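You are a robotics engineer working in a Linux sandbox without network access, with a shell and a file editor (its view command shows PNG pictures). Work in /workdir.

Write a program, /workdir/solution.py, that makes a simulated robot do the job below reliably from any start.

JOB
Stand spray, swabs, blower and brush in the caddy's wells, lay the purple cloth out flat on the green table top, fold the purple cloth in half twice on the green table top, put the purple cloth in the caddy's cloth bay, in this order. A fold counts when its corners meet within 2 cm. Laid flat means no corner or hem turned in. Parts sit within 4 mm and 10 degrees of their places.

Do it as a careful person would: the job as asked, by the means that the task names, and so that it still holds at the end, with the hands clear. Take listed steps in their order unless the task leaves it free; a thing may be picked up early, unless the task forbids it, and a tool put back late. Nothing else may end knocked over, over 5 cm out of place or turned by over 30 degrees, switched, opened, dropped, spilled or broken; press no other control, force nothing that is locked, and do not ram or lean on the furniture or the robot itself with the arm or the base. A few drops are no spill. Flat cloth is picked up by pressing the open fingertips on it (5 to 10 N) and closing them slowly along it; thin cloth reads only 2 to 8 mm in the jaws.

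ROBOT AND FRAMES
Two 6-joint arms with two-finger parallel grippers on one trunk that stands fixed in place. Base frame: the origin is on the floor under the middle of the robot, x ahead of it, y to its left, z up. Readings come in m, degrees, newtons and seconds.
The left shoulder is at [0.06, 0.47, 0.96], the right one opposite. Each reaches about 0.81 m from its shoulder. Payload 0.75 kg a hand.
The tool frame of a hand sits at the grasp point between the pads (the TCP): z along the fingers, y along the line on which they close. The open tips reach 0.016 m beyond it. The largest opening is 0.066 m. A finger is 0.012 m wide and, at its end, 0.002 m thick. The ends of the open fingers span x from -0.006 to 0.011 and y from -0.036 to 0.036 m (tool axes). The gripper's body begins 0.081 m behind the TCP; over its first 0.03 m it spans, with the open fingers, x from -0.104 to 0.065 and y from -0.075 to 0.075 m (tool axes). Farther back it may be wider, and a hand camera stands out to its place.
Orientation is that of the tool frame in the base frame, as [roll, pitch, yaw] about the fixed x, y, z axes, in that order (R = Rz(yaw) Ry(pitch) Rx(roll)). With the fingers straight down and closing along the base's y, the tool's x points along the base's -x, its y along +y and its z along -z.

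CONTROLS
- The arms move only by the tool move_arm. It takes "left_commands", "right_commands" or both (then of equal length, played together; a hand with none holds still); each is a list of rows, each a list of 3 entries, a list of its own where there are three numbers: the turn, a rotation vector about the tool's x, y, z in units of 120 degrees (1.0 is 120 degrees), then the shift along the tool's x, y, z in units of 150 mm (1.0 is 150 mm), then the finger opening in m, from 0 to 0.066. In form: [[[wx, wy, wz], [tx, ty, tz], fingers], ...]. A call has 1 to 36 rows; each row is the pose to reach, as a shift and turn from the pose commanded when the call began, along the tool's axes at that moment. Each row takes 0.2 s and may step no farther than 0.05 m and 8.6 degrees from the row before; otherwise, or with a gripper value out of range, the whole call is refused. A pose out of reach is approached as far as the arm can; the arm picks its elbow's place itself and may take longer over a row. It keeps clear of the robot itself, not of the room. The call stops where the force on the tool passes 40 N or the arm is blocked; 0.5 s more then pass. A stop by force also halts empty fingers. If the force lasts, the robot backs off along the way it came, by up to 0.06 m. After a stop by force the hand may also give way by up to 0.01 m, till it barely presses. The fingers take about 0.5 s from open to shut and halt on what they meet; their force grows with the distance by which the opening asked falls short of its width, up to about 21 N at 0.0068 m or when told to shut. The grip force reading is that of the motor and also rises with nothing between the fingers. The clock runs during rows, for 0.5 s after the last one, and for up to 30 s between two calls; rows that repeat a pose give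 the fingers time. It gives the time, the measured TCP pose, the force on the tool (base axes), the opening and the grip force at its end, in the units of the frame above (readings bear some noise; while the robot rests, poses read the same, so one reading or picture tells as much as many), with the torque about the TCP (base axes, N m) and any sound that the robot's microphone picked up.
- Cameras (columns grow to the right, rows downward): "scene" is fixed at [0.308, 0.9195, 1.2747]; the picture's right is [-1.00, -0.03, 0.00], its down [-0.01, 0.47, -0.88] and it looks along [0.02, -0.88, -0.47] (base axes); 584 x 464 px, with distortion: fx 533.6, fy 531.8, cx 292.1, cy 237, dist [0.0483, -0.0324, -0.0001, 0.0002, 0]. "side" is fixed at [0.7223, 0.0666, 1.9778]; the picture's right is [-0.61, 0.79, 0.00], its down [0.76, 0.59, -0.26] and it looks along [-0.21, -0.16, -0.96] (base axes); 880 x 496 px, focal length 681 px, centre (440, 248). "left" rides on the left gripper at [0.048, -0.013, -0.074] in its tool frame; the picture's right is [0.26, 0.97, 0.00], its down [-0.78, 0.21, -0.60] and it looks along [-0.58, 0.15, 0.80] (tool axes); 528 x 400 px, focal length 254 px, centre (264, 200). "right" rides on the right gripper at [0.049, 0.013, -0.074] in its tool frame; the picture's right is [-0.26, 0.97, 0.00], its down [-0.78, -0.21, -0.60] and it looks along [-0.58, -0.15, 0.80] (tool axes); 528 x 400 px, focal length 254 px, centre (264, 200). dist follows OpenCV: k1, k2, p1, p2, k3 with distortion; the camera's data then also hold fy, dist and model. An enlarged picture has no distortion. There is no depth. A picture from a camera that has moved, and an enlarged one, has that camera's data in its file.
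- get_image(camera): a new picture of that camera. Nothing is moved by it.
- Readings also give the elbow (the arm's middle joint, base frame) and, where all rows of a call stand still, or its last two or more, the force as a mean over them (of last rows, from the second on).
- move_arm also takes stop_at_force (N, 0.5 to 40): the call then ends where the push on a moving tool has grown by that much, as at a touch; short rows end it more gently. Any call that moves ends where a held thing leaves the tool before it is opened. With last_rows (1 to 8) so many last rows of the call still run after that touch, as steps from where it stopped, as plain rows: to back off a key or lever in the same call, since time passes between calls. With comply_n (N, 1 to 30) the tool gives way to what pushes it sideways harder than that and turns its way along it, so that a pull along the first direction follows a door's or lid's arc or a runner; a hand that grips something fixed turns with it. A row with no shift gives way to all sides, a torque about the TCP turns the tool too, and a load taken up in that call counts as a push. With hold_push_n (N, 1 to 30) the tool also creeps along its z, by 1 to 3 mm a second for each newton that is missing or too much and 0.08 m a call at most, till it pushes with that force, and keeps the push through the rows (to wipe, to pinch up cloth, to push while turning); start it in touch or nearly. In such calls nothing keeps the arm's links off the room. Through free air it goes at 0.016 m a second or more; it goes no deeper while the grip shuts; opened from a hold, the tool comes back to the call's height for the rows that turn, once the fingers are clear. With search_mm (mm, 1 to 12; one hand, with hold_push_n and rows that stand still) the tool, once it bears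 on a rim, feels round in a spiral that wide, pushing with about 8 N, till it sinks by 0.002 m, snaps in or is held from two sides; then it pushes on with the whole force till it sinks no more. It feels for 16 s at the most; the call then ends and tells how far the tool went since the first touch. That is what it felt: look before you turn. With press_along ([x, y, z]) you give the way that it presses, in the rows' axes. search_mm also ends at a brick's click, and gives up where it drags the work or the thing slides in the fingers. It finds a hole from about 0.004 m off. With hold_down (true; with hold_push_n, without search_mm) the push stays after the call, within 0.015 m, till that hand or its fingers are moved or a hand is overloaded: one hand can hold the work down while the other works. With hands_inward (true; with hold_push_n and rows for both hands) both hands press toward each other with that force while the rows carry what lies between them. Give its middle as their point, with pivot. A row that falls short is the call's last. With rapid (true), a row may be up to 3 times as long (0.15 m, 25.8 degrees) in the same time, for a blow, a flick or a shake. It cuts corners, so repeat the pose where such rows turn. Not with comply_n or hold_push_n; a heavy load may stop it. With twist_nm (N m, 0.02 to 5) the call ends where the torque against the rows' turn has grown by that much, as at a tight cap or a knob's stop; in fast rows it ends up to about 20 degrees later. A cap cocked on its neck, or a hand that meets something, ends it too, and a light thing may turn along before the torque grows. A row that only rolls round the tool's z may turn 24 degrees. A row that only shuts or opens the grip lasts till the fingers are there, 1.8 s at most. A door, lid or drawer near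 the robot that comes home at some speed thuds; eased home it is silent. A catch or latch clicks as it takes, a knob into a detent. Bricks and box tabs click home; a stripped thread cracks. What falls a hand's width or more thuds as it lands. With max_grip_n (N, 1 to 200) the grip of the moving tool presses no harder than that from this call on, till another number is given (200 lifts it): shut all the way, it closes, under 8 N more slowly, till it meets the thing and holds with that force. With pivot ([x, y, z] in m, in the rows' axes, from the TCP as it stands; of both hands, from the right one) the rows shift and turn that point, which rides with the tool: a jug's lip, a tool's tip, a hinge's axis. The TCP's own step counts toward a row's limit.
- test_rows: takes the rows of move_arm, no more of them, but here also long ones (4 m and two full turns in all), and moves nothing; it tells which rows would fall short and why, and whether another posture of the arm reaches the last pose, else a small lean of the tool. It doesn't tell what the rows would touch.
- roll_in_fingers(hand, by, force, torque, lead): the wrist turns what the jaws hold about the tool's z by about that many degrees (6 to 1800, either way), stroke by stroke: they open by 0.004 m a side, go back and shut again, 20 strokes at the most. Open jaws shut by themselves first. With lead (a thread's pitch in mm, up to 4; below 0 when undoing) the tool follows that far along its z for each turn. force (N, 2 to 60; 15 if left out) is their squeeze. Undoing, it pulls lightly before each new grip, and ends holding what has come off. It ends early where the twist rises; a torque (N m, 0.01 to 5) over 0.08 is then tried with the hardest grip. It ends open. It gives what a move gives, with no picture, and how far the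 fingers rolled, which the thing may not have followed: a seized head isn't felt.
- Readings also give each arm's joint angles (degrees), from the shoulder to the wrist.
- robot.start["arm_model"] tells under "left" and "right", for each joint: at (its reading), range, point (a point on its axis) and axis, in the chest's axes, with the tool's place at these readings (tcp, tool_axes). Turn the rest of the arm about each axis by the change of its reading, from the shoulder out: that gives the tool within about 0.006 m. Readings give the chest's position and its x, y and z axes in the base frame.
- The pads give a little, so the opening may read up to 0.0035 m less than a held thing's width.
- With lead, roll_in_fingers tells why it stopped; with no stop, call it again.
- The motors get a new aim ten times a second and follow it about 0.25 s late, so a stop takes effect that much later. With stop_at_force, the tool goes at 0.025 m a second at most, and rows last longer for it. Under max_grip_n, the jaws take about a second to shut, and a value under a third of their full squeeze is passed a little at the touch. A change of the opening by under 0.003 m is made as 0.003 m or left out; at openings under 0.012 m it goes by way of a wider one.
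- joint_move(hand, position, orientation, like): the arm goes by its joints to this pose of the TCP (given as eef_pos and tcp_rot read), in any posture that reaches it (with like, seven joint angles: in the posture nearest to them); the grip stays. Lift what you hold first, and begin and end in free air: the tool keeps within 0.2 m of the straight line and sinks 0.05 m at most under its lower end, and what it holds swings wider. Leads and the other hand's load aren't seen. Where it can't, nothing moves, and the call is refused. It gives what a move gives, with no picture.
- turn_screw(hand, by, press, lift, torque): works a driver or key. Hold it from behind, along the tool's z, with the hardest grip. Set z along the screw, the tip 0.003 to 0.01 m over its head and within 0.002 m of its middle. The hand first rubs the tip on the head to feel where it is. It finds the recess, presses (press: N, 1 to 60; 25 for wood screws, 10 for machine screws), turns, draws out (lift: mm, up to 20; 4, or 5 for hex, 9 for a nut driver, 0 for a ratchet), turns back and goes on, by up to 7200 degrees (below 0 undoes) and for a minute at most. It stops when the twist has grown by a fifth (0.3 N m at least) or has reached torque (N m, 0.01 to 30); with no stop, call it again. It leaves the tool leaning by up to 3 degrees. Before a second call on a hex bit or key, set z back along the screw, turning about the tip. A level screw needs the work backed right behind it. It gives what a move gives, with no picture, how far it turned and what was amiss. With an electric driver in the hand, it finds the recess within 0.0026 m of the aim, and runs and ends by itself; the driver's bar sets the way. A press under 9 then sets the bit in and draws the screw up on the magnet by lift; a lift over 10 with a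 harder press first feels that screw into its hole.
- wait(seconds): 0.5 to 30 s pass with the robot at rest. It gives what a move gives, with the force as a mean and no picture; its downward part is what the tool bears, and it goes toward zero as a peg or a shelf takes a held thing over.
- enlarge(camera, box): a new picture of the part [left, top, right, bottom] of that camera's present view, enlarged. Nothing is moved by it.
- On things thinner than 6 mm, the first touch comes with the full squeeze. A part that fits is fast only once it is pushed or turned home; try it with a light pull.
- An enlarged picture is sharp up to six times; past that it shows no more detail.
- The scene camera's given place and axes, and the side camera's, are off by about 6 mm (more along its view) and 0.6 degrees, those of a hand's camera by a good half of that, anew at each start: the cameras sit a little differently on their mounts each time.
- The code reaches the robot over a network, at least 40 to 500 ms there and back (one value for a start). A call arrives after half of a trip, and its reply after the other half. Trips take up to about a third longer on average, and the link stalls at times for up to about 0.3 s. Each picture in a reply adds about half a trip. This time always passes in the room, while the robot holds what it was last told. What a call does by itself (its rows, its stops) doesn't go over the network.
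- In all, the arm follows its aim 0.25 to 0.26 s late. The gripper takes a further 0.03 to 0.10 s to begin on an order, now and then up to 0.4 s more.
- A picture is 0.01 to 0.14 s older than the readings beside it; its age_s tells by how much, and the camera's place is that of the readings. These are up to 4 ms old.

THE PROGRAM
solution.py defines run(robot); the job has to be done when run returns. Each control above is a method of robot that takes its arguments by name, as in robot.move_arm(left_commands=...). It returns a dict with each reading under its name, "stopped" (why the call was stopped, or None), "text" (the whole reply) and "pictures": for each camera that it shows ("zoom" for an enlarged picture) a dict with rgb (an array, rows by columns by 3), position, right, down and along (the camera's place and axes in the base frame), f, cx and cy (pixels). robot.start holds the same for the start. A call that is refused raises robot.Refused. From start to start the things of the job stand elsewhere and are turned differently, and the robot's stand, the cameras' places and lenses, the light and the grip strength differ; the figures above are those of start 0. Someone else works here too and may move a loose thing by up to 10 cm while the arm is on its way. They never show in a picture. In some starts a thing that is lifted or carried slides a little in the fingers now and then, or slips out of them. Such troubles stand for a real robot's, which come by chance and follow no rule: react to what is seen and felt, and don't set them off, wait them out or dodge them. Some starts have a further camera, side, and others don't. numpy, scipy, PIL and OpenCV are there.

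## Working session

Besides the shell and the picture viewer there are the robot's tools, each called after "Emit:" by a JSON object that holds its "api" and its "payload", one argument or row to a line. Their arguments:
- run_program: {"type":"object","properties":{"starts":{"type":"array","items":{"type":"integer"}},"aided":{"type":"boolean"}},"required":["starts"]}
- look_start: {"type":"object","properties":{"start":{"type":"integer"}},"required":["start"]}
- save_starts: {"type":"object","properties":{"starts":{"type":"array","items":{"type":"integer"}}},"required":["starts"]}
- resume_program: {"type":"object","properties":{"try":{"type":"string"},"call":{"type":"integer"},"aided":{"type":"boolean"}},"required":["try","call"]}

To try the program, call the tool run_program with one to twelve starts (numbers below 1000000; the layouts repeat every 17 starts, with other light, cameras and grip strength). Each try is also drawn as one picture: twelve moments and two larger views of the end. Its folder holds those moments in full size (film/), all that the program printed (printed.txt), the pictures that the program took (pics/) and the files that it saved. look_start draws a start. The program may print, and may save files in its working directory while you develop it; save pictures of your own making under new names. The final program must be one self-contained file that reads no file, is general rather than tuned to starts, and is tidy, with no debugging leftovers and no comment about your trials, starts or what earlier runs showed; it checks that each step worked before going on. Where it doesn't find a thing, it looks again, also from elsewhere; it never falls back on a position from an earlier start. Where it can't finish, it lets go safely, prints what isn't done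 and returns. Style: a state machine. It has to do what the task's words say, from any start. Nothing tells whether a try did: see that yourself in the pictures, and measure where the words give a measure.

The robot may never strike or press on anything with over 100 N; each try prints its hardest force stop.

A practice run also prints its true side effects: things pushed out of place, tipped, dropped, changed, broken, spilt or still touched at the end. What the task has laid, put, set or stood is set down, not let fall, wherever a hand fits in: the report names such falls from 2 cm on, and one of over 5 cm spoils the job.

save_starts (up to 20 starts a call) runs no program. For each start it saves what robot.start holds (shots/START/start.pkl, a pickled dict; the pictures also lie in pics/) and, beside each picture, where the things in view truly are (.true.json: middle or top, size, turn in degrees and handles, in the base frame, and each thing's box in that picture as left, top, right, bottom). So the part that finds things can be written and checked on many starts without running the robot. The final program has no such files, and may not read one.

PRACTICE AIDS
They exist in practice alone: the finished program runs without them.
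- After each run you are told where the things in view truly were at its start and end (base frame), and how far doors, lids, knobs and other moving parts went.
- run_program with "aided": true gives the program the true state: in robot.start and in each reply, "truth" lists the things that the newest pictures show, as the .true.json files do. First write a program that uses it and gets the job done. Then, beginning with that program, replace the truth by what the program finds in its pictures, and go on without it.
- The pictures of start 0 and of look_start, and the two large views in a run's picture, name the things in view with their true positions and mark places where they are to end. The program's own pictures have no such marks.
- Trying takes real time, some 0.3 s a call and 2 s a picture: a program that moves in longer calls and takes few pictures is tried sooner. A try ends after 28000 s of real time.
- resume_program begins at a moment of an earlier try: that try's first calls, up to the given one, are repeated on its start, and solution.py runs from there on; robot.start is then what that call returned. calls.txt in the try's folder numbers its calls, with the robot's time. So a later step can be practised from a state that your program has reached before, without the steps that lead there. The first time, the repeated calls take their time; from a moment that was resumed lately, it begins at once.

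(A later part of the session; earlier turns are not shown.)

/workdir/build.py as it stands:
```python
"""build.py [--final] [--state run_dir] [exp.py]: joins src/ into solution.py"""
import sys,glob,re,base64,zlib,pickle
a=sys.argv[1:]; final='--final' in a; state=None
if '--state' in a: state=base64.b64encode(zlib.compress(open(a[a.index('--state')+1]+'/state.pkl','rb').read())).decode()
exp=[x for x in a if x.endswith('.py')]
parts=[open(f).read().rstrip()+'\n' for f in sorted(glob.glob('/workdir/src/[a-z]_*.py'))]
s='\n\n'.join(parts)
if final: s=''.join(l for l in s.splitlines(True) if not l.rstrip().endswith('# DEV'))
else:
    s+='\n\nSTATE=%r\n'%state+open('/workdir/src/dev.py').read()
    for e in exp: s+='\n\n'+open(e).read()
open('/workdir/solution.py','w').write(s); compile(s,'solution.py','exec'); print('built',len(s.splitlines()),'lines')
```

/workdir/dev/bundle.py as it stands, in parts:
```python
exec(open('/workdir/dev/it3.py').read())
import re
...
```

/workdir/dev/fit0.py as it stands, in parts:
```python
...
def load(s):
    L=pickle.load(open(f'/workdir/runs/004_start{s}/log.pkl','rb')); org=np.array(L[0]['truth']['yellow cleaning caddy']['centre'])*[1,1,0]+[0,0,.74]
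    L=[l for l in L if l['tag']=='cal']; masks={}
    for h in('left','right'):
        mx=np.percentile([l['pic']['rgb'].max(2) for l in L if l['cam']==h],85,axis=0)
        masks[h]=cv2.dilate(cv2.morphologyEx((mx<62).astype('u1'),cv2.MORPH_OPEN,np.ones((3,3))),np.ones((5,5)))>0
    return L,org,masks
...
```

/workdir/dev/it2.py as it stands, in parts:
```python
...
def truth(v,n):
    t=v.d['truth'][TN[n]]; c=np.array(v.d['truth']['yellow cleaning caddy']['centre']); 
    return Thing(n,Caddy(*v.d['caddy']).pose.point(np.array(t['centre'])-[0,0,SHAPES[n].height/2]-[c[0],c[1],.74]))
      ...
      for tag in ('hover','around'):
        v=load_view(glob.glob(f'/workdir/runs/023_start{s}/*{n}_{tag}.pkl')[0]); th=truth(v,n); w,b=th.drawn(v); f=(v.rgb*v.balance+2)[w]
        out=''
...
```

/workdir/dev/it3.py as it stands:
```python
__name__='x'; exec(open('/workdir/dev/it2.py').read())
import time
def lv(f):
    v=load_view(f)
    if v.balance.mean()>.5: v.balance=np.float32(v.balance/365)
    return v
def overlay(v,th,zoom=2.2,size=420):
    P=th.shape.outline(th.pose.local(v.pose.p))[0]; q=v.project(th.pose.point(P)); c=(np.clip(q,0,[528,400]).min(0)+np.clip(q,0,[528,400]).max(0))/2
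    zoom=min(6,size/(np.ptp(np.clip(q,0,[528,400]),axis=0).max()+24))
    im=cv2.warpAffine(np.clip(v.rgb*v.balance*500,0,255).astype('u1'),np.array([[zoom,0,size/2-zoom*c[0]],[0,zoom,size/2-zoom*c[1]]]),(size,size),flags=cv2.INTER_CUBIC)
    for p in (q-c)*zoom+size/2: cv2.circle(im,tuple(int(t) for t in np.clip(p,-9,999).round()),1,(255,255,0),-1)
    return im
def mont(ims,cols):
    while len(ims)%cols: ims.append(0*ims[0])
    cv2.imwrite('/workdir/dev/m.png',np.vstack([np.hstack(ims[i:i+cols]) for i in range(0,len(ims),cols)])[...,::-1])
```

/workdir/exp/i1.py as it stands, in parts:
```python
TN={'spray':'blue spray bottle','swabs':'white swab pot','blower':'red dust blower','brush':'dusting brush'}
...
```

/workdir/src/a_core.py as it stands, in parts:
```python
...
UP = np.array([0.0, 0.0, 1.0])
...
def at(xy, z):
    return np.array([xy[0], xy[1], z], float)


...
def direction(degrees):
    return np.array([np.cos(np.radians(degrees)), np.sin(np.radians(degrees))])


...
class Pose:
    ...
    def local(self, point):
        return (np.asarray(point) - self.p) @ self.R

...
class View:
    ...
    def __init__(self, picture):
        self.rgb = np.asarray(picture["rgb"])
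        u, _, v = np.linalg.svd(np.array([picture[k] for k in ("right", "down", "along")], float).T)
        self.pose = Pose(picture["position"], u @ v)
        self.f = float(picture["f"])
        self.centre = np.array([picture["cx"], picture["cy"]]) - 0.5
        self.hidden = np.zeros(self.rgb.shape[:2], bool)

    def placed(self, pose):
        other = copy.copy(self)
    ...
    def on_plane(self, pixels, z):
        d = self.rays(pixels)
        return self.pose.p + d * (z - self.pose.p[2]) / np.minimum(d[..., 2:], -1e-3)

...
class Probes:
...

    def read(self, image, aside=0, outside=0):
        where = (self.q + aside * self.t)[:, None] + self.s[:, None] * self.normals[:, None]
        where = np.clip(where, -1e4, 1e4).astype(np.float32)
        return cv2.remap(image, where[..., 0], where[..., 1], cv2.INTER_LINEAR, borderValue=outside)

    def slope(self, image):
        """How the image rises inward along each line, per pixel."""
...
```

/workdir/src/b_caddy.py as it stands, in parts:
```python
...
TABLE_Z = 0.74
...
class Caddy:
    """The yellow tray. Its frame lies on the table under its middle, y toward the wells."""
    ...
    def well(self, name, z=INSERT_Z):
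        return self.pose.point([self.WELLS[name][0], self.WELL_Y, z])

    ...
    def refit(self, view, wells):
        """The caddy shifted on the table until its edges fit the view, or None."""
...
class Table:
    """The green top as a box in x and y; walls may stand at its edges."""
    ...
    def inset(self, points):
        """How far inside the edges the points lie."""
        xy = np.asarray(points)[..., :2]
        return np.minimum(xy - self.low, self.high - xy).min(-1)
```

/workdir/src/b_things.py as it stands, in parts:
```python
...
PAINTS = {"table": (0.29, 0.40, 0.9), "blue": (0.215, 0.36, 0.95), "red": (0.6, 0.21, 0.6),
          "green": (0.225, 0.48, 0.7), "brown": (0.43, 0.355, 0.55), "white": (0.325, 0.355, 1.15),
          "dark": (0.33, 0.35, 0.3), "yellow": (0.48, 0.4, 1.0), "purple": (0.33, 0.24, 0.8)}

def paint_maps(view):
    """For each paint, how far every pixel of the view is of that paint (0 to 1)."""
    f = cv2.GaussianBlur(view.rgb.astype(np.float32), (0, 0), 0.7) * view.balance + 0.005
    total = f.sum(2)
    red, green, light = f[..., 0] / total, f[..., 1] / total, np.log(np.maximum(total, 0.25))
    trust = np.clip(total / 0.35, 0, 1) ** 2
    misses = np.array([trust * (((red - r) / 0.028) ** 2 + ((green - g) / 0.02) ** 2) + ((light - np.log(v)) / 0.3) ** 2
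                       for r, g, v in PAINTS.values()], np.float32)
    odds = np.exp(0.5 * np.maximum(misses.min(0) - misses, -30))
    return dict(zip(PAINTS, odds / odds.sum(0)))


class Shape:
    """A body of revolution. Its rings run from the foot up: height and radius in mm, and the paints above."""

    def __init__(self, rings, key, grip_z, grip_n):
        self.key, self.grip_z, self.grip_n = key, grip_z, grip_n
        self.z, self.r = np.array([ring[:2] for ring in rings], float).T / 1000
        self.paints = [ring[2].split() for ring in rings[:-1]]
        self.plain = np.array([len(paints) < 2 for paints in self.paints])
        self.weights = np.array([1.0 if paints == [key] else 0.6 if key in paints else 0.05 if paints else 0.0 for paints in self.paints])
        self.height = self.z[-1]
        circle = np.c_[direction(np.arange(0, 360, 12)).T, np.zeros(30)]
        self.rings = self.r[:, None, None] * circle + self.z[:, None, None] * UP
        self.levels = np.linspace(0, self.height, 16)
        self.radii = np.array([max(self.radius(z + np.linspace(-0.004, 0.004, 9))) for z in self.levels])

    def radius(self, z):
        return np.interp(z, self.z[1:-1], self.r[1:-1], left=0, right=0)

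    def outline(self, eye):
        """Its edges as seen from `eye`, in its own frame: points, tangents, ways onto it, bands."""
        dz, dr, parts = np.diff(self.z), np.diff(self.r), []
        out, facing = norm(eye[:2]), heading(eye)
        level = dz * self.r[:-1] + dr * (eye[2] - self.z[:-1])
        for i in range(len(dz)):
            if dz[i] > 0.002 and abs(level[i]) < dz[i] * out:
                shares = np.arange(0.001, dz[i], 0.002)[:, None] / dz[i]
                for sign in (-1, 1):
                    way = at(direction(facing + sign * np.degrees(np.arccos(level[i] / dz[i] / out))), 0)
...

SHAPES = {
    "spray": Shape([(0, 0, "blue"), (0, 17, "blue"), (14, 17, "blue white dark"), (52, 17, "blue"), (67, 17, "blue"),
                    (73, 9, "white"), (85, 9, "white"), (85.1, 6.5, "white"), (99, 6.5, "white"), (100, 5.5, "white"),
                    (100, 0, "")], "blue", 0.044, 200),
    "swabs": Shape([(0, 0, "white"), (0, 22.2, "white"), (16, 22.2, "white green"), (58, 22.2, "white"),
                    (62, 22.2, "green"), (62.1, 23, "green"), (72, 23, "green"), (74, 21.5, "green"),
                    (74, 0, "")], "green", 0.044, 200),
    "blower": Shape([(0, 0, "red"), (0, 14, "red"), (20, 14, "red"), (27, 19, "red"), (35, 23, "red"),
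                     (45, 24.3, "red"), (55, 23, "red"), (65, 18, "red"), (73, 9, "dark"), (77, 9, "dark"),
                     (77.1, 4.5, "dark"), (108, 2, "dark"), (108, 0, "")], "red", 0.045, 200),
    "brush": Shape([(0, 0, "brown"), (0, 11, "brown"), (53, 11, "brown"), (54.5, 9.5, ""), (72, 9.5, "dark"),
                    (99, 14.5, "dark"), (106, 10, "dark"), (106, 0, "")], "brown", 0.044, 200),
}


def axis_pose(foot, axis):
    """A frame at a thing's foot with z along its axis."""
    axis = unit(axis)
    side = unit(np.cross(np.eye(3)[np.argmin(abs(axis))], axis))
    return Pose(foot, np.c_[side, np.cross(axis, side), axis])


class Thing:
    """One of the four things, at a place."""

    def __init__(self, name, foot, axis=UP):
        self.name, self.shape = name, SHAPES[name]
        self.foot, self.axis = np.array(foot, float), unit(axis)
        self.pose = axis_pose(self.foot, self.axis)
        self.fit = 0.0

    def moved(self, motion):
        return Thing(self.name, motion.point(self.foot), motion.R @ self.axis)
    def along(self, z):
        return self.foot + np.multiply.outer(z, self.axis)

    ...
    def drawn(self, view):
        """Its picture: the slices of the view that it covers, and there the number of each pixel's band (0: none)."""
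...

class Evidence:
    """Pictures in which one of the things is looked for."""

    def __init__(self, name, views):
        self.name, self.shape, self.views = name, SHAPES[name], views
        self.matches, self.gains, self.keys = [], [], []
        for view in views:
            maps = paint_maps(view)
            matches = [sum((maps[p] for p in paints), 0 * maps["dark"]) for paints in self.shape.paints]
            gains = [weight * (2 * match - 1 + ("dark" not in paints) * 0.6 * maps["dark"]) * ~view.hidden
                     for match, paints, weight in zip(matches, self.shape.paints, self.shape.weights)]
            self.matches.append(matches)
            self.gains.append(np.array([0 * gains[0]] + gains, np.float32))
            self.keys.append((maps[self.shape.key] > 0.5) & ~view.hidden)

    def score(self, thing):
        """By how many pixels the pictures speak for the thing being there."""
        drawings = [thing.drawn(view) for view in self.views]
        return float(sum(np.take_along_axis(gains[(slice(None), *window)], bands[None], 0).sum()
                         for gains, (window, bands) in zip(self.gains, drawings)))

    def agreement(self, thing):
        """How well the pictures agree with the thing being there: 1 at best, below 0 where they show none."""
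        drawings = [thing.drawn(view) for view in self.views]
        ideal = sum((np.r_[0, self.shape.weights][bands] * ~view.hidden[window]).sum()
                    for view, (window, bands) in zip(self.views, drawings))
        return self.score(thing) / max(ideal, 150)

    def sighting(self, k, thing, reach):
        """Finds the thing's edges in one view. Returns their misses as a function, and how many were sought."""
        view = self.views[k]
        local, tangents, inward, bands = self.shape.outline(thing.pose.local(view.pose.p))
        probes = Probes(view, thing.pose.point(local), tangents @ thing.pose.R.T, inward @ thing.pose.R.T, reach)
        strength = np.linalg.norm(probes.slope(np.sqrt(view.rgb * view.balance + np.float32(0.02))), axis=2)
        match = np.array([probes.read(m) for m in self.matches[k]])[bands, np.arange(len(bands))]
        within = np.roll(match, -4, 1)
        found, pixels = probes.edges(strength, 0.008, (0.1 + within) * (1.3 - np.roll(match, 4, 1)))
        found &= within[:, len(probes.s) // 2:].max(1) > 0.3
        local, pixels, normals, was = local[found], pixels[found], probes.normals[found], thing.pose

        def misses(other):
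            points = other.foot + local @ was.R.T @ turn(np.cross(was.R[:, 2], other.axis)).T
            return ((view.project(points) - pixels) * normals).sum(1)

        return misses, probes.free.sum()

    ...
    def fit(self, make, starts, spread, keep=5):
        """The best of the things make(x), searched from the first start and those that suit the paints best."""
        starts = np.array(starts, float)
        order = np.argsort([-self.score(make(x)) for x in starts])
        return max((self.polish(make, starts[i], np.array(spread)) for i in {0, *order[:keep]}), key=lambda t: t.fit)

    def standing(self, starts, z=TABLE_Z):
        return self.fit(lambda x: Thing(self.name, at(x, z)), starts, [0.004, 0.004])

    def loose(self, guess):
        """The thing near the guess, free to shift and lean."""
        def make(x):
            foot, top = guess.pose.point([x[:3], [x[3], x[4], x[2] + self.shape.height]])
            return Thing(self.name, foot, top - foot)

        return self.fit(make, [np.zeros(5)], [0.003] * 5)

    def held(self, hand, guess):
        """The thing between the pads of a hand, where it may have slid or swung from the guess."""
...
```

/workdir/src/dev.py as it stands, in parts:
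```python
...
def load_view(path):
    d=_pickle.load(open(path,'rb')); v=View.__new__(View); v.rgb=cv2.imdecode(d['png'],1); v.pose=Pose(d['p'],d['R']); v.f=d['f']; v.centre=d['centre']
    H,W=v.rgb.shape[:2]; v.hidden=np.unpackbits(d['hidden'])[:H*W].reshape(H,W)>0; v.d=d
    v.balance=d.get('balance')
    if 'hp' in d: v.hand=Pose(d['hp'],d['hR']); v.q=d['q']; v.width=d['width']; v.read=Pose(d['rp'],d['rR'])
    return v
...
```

View /workdir/dev/m.png

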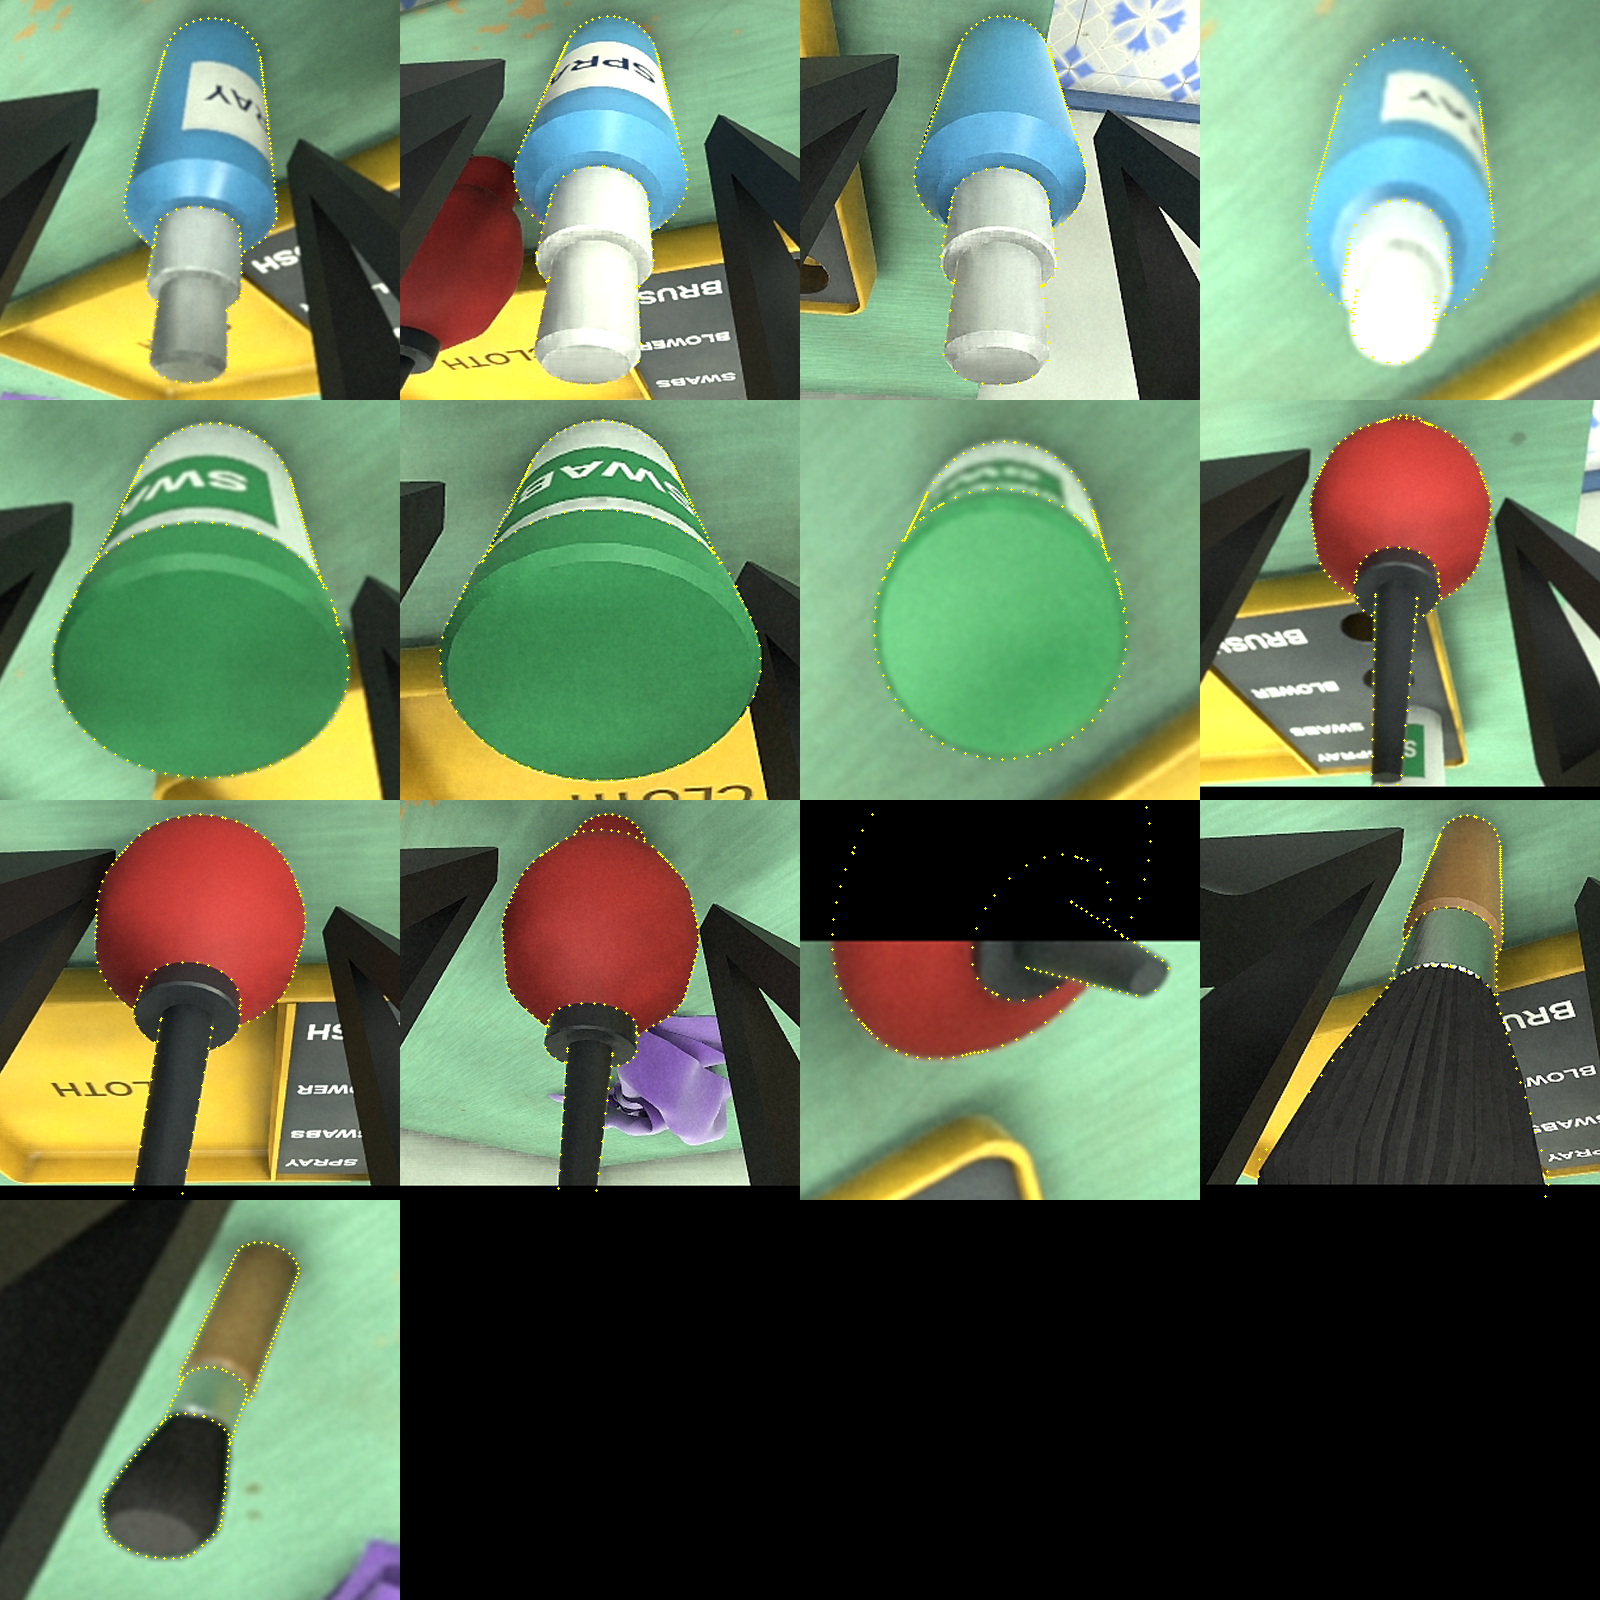

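```bash
cd /workdir; python3 - <<'E'
p='/workdir/src/b_things.py'; s=open(p).read()
a=s.index('def paint_maps'); b=s.index('class Shape')
s=s[:a]+'''def paints_of(view):
    """The number of the paint that each pixel shows; hidden pixels have a number of their own."""
    if view.paints is None:
        f = cv2.GaussianBlur(view.rgb.astype(np.float32), (0, 0), 0.7) * view.balance + 0.005
        total = f.sum(2)
        red, green, light = f[..., 0] / total, f[..., 1] / total, np.log(np.maximum(total, 0.25))
        trust = np.clip(total / 0.35, 0, 1) ** 2
        view.paints = np.uint8(np.argmin([trust * (((red - r) / 0.028) ** 2 + ((green - g) / 0.02) ** 2)
                                          + ((light - np.log(v)) / 0.3) ** 2 for r, g, v in PAINTS.values()], 0))
    return np.where(view.hidden, np.uint8(len(PAINTS)), view.paints)


'''+s[b:]
a=s.index('class Shape'); b=s.index('    def radius(self')
s=s[:a]+'''class Shape:
    """A body of revolution. Its rings run from the foot up: height and radius in mm, and the paints above."""

    def __init__(self, key, key_z, rings):
        self.key, self.key_z = key, key_z
        self.z, self.r = np.array([ring[:2] for ring in rings], float).T / 1000
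        self.paints = [ring[2].split() for ring in rings[:-1]]
        self.plain = np.array([len(paints) < 2 for paints in self.paints])
        self.height = self.z[-1]
        circle = np.c_[direction(np.arange(0, 360, 12)).T, np.zeros(30)]
        self.rings = self.r[:, None, None] * circle + self.z[:, None, None] * UP
        self.levels = np.linspace(0, self.height, 16)
        self.radii = np.array([max(self.radius(z + np.linspace(-0.004, 0.004, 9))) for z in self.levels])
        # by band and paint: whether they match, and what such a pixel counts
        self.matches = np.array([[p in paints for p in [*PAINTS, None]] for paints in self.paints])
        weights = [1.0 if paints == [key] else 0.6 if key in paints else 0.05 * len(paints) for paints in self.paints]
        against = [-0.4 if p == "dark" else -1.0 for p in PAINTS] + [0.0]
        self.gains = np.r_[[np.zeros(len(against))], np.where(self.matches, 1, against) * np.c_[weights]]

'''+s[b:]
a=s.index('SHAPES = {'); b=s.index('def axis_pose')
s=s[:a]+'''SHAPES = {
    "spray": Shape("blue", 0.045, [
        (0, 0, "blue"), (0, 17, "blue"), (14, 17, "blue white dark"), (52, 17, "blue"), (67.1, 17, "blue"),
        (72.6, 9, "white"), (85.6, 8.9, "white"), (86.6, 6.4, "white"), (98.8, 6.4, "white"), (100, 5.2, "white"),
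        (100, 0, "")]),
    "swabs": Shape("green", 0.068, [
        (0, 0, "white"), (0, 22.2, "white"), (16, 22.2, "white green"), (58, 22.2, "white"), (63.9, 22.4, "green"),
        (64, 22.8, "green"), (73, 22.8, "green"), (74, 21.8, "green"), (74, 0, "")]),
    "blower": Shape("red", 0.043, [
        (0, 0, "red"), (0, 14, "red"), (19.3, 14.1, "red"), (27.4, 20.9, "red"), (40, 24.3, "red"), (49.8, 24.2, "red"),
        (62.3, 19.9, "red"), (72, 8.8, "dark"), (76.4, 8.7, "dark"), (76.5, 4.4, "dark"), (108, 1.8, "dark"),
        (108, 0, "")]),
    "brush": Shape("brown", 0.027, [
        (0, 0, "brown"), (0, 11, "brown"), (54.6, 11, "brown"), (56.3, 9.5, ""), (74.1, 9.8, "dark"),
        (99.5, 15.3, "dark"), (106, 12.3, "dark"), (106, 0, "")]),
}


'''+s[b:]
a=s.index('class Evidence'); b=s.index('    def sighting(self, k')
s=s[:a]+'''class Evidence:
    """Pictures in which one of the things is looked for."""

    def __init__(self, name, views):
        self.name, self.shape, self.views = name, SHAPES[name], views
        self.paints = [paints_of(view) for view in views]

    def pixels(self, thing):
        """How many pixels of each paint the thing's bands would cover."""
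        gains, counts = self.shape.gains, 0
        for view, paints in zip(self.views, self.paints):
            window, bands = thing.drawn(view)
            counts += np.bincount((bands * np.uint8(gains.shape[1]) + paints[window]).ravel(), minlength=gains.size)
        return counts.reshape(gains.shape)

    def score(self, thing):
        return float((self.pixels(thing) * self.shape.gains).sum())

    def agreement(self, thing):
        """How well the paints agree with the thing being there: 1 at best, below 0 where they show none."""
        counts, gains = self.pixels(thing), self.shape.gains
        return float((counts * gains).sum() / max(counts[:, :-1].sum(1) @ gains.max(1), 150))

'''+s[b:]
s=s.replace('''        match = np.array([probes.read(m) for m in self.matches[k]])[bands, np.arange(len(bands))]
''','''        paints = probes.read(self.paints[k], outside=len(PAINTS), way=cv2.INTER_NEAREST)
        match = ndimage.uniform_filter1d(np.float32(self.shape.matches[bands[:, None], paints]), 4, axis=1)
''')
a=s.index('    def standing(self'); b=s.index('    def loose(self')
s=s[:a]+'''    def standing(self, spots, z=TABLE_Z, within=0.008):
        """The thing upright near one of the spots."""
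        steps = np.arange(-within, within + 1e-4, 0.008)
        starts = [spots[0]] + [np.add(spot, [a, b]) for spot in spots for a in steps for b in steps]
        return self.fit(lambda x: Thing(self.name, at(x, z)), starts, [0.004, 0.004])

    def lying(self, spots):
        """The thing on its side near one of the spots."""
        def make(x):
            axis = at(direction(x[2]), 0)
            return Thing(self.name, at(x, TABLE_Z + self.shape.radii[5]) - self.shape.key_z * axis, axis)

        starts = [(*spot, yaw) for spot in spots for yaw in range(0, 360, 10)]
        return self.loose(self.fit(make, starts, [0.004, 0.004, 5]))

    def spots(self, z, table):
        """Where the larger patches of the thing's own paint lie, if they are at this height."""
        spots = []
        for view, paints in zip(self.views, self.paints):
            mask = cv2.morphologyEx(np.uint8(paints == list(PAINTS).index(self.shape.key)), cv2.MORPH_OPEN, np.ones((3, 3)))
            _, _, stats, middles = cv2.connectedComponentsWithStats(mask)
            spots += [view.on_plane(middles[1 + i], z)[:2] for i in np.argsort(-stats[1:, cv2.CC_STAT_AREA])[:4]]
        return [spot for spot in spots if table.inset(spot) > -0.01]

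    def search(self, table):
        """The thing wherever it is on the table, or None."""
        found = []
        spots = self.spots(TABLE_Z + self.shape.key_z, table)
        if spots:
            found.append(self.standing(spots))
        spots = self.spots(TABLE_Z + self.shape.radii[5], table)
        if spots and not (found and found[0].fit > 0.5):
            found.append(self.lying(spots))
        return max((thing for thing in found if thing.fit > Thing.SURE), key=lambda t: t.fit, default=None)

'''+s[b:]
s=s.replace('''    """One of the four things, at a place."""
''','''    """One of the four things, at a place. `fit` tells how well the pictures showed it there (0 to 1)."""

    SURE = 0.2
''')
open(p,'w').write(s)
p='/workdir/src/a_core.py'; s=open(p).read()
s=s.replace("def read(self, image, aside=0, outside=0):","def read(self, image, aside=0, outside=0, way=cv2.INTER_LINEAR):").replace("where[..., 1], cv2.INTER_LINEAR, borderValue=outside)\n\n    def slope","where[..., 1], way, borderValue=outside)\n\n    def slope")
s=s.replace("        self.hidden = np.zeros(self.rgb.shape[:2], bool)\n","        self.hidden = np.zeros(self.rgb.shape[:2], bool)\n        self.paints = None\n")
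open(p,'w').write(s)
p='/workdir/src/dev.py'; s=open(p).read()
s=s.replace("v.balance=d.get('balance')","v.balance=d.get('balance'); v.paints=None"); open(p,'w').write(s)
E
python3 build.py exp/i1.py
cat > dev/it4.py <<'E'
exec(open('/workdir/dev/it3.py').read())
ims=[]
for s in (8,4,12):
  S=_pickle.load(open(f'/workdir/runs/023_start{s}/state.pkl','rb')); T=Table.__new__(Table); T.low,T.high=S['table']
  vs=[lv(f) for f in sorted(glob.glob(f'/workdir/runs/023_start{s}/*_over.pkl'))]
  for n in SHAPES:
    t0=time.time(); f=Evidence(n,vs).search(T); th=truth(vs[-1],n)
    print('search',s,n,f and (((f.foot-th.foot)*1e3).round(1),round(f.fit,2),round(f.tilt)),'%.1f'%(time.time()-t0))
    v=lv(glob.glob(f'/workdir/runs/023_start{s}/*{n}_hover.pkl')[0]); f=Evidence(n,[v]).search(T); print('      hover',f and (((f.foot-th.foot)*1e3).round(1),round(f.fit,2),round(f.tilt)))
  for tag in ('above','down'):
    for n in SHAPES:
        v=lv(glob.glob(f'/workdir/runs/023_start{s}/*{n}_{tag}.pkl')[0]); th=truth(v,n); t0=time.time(); ev=Evidence(n,[v])
        f=ev.held(v.hand,Thing(n,v.hand.p-[0,0,{'spray':.052,'swabs':.05}.get(n,.045)]))
        fing=np.unpackbits(S['fingers']['left'])[:400*528].reshape(400,528); hull=np.zeros_like(fing); cv2.fillConvexPoly(hull,cv2.convexHull(cv2.findNonZero(fing)),1)
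        v.hidden=(hull>0)|ndimage.binary_dilation(f.mask(v),iterations=2); c0=Caddy(*v.d['caddy']); c=c0.refit(v,list(SHAPES)[list(SHAPES).index(n):])
        print(s,tag,n,'true',((th.foot-c0.well(n))*1e3).round(1),'seen',c and ((f.foot-c.well(n))*1e3).round(1),'tilt %.1f/%d fit %.2f t %.1f'%(f.tilt,v.d['truth'][TN[n]]['tilt'],f.fit,time.time()-t0),(v.hand.local(f.along(.045))*1e3).round(1),c and ((c.place-c0.place)*1e3).round(1)); ims.append(overlay(v,f,size=260))
mont(ims,8)
E
python3 dev/it4.py
```

```text
built 1295 lines
search 8 spray (array([0.4, 1.5, 0. ]), np.float64(0.54), 0) 1.2
      hover (array([0.9, 0.9, 0. ]), np.float64(0.49), 0)
search 8 swabs None 3.0
      hover (array([0.1, 0.4, 0. ]), np.float64(0.5), 0)
search 8 blower (array([-0. ,  0.3,  0. ]), np.float64(0.31), 0) 2.7
      hover (array([0.2, 0.1, 0. ]), np.float64(0.45), 0)
search 8 brush None 2.6
      hover None
8 above spray true [-4.9  2.5  3. ] seen [-5.   3.1  3.1] tilt 0.6/1 fit 0.49 t 0.7 [ 3.  -0.2  6.5] [-0.8 -0.4 -8.6]
8 above swabs true [-1.9  2.5  4. ] seen [-0.9  2.4  4.2] tilt 0.4/1 fit 0.52 t 0.7 [ 2.2 -0.3  4.5] [-2.4 -1.9 -7.7]
8 above blower true [0.9 2.5 9. ] seen [2.  2.1 9.8] tilt 0.9/1 fit 0.52 t 0.9 [ 4.5 -0.2 -2.4] [-4.3 -2.7 -3.2]
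8 above brush true [ 2.8  0.5 10. ] seen None tilt 2.9/1 fit 0.31 t 0.7 [-4.1  0.1  1. ] None
8 down spray true [ -1.9  -0.5 -18. ] seen [  0.8  -0.2 -17.6] tilt 2.1/2 fit 0.33 t 0.8 [ 3.3 -0.2  6.4] [ -2.2  -2.2 -10.3]
8 down swabs true [  0.1   0.5 -18. ] seen [  6.2   2.5 -19.1] tilt 4.4/0 fit 0.39 t 0.7 [0.4 0.8 5.2] [-3.9 -2.6 -2. ]
8 down blower true [ -0.1   0.5 -18. ] seen [  0.8   0.7 -16.8] tilt 1.0/1 fit 0.55 t 1.0 [ 4.6 -0.3 -2.6] [-4.3 -3.3 -9.4]
8 down brush true [ -9.2   0.6 -14. ] seen [  8.4   0.9 -13. ] tilt 14.0/12 fit 0.15 t 1.0 [-1.8  0.2 -2.7] [-3.1 -2.5  3. ]
search 4 spray (array([ 0.7, -0.3,  0. ]), np.float64(0.47), 0) 2.4
      hover None
search 4 swabs None 2.8
      hover (array([ 0.6, -0.2,  0. ]), np.float64(0.45), 0)
search 4 blower (array([ 1.3, -0.3,  0. ]), np.float64(0.56), 0) 1.0
      hover (array([ 1.8, -0.4,  0. ]), np.float64(0.51), 0)
search 4 brush (array([1.5, 0.2, 0. ]), np.float64(0.3), 0) 2.4
      hover (array([0.4, 0.5, 0. ]), np.float64(0.26), 0)
4 above spray true [-1.9 -0.5 10. ] seen [-1.   0.  10.3] tilt 0.2/0 fit 0.68 t 0.7 [ 1.1 -0.4  3.9] [-1.1  1.2 -9. ]
4 above swabs true [ 1.1 -1.5  9. ] seen [ 1.2 -1.1  9.7] tilt 0.6/0 fit 0.48 t 0.7 [ 1.1 -0.5  3.5] [-0.7  0.5 -5.2]
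4 above blower true [1.9 2.5 9. ] seen [-0.4  1.6  9.9] tilt 0.9/0 fit 0.75 t 0.6 [ 0.4 -0.6 -2.8] [-0.  -1.4  1.2]
4 above brush true [2.7 8.5 8. ] seen [4.6 8.4 8.5] tilt 0.9/1 fit 0.41 t 0.8 [-3.1 -0.2 -3.1] [-3.6 -9.1  1.7]
4 down spray true [ -0.9   0.5 -16. ] seen [ -0.8   0.2 -15.9] tilt 0.3/0 fit 0.55 t 0.8 [ 1.2 -0.5  3.9] [ -1.3   1.2 -10.1]
4 down swabs true [  0.1   2.5 -18. ] seen None tilt 3.5/1 fit 0.36 t 0.7 [-0.1 -0.4  4. ] None
4 down blower true [ -2.1   0.5 -18. ] seen None tilt 4.2/3 fit 0.58 t 0.7 [ 0.7 -0.6 -3.4] None
4 down brush true [12.7  3.7 -0. ] seen [13.   1.4  0.9] tilt 3.6/3 fit 0.40 t 0.8 [-3.3 -0.5 -4.6] [ -2.3   2.7 -21.9]
search 12 spray (array([-0.1, -0.6,  0. ]), np.float64(0.4), 0) 2.2
      hover (array([ 0.3, -0.5,  0. ]), np.float64(0.54), 0)
search 12 swabs (array([ 0.5, -1.6,  0. ]), np.float64(0.25), 0) 2.6
      hover (array([ 0.8, -0.9,  0. ]), np.float64(0.38), 0)
search 12 blower (array([-0. , -0.2,  0. ]), np.float64(0.49), 0) 2.4
      hover (array([-0.5, -0.1,  0. ]), np.float64(0.59), 0)
search 12 brush None 2.5
      hover (array([-0.2,  0.5,  0. ]), np.float64(0.26), 0)
12 above spray true [  1.1   0.5 -15. ] seen [  0.9   0.8 -14.7] tilt 0.5/1 fit 0.47 t 0.8 [ 0.3  0.7 29.9] [  0.1   0.4 -11.8]
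12 above swabs true [ -88.9  -51.6 -776. ] seen [ 7.1 -5.1 16.7] tilt 4.3/89 fit 0.00 t 0.8 [1.5 0.  3.9] [  2.2   2.5 -13.1]
12 above blower true [0.9 5.5 8. ] seen [-1.4  4.5  9.6] tilt 1.1/0 fit 0.58 t 0.8 [ 3.6  0.5 -1.9] [ -3.5  -4.7 -29.1]
12 above brush true [  54.  -323.5  -46. ] seen None tilt 2.7/69 fit 0.04 t 0.8 [11.5 -3.  36.4] None
12 down spray true [  2.1   0.5 -18. ] seen [ -0.4   1.4 -17.4] tilt 0.4/0 fit 0.42 t 0.8 [ 0.9  0.6 29.8] [  0.2   3.1 -25.2]
12 down swabs true [ -84.9  -44.6 -776. ] seen None tilt 2.9/89 fit 0.00 t 0.7 [-1.2  0.1  4.2] None
12 down blower true [ -0.1  -1.5 -18. ] seen None tilt 0.8/2 fit 0.64 t 0.8 [ 3.4  0.6 -2.1] None
12 down brush true [  51.  -325.5  -47. ] seen None tilt 33.7/70 fit 0.01 t 0.8 [-2.3 -0.4  4.3] None
```

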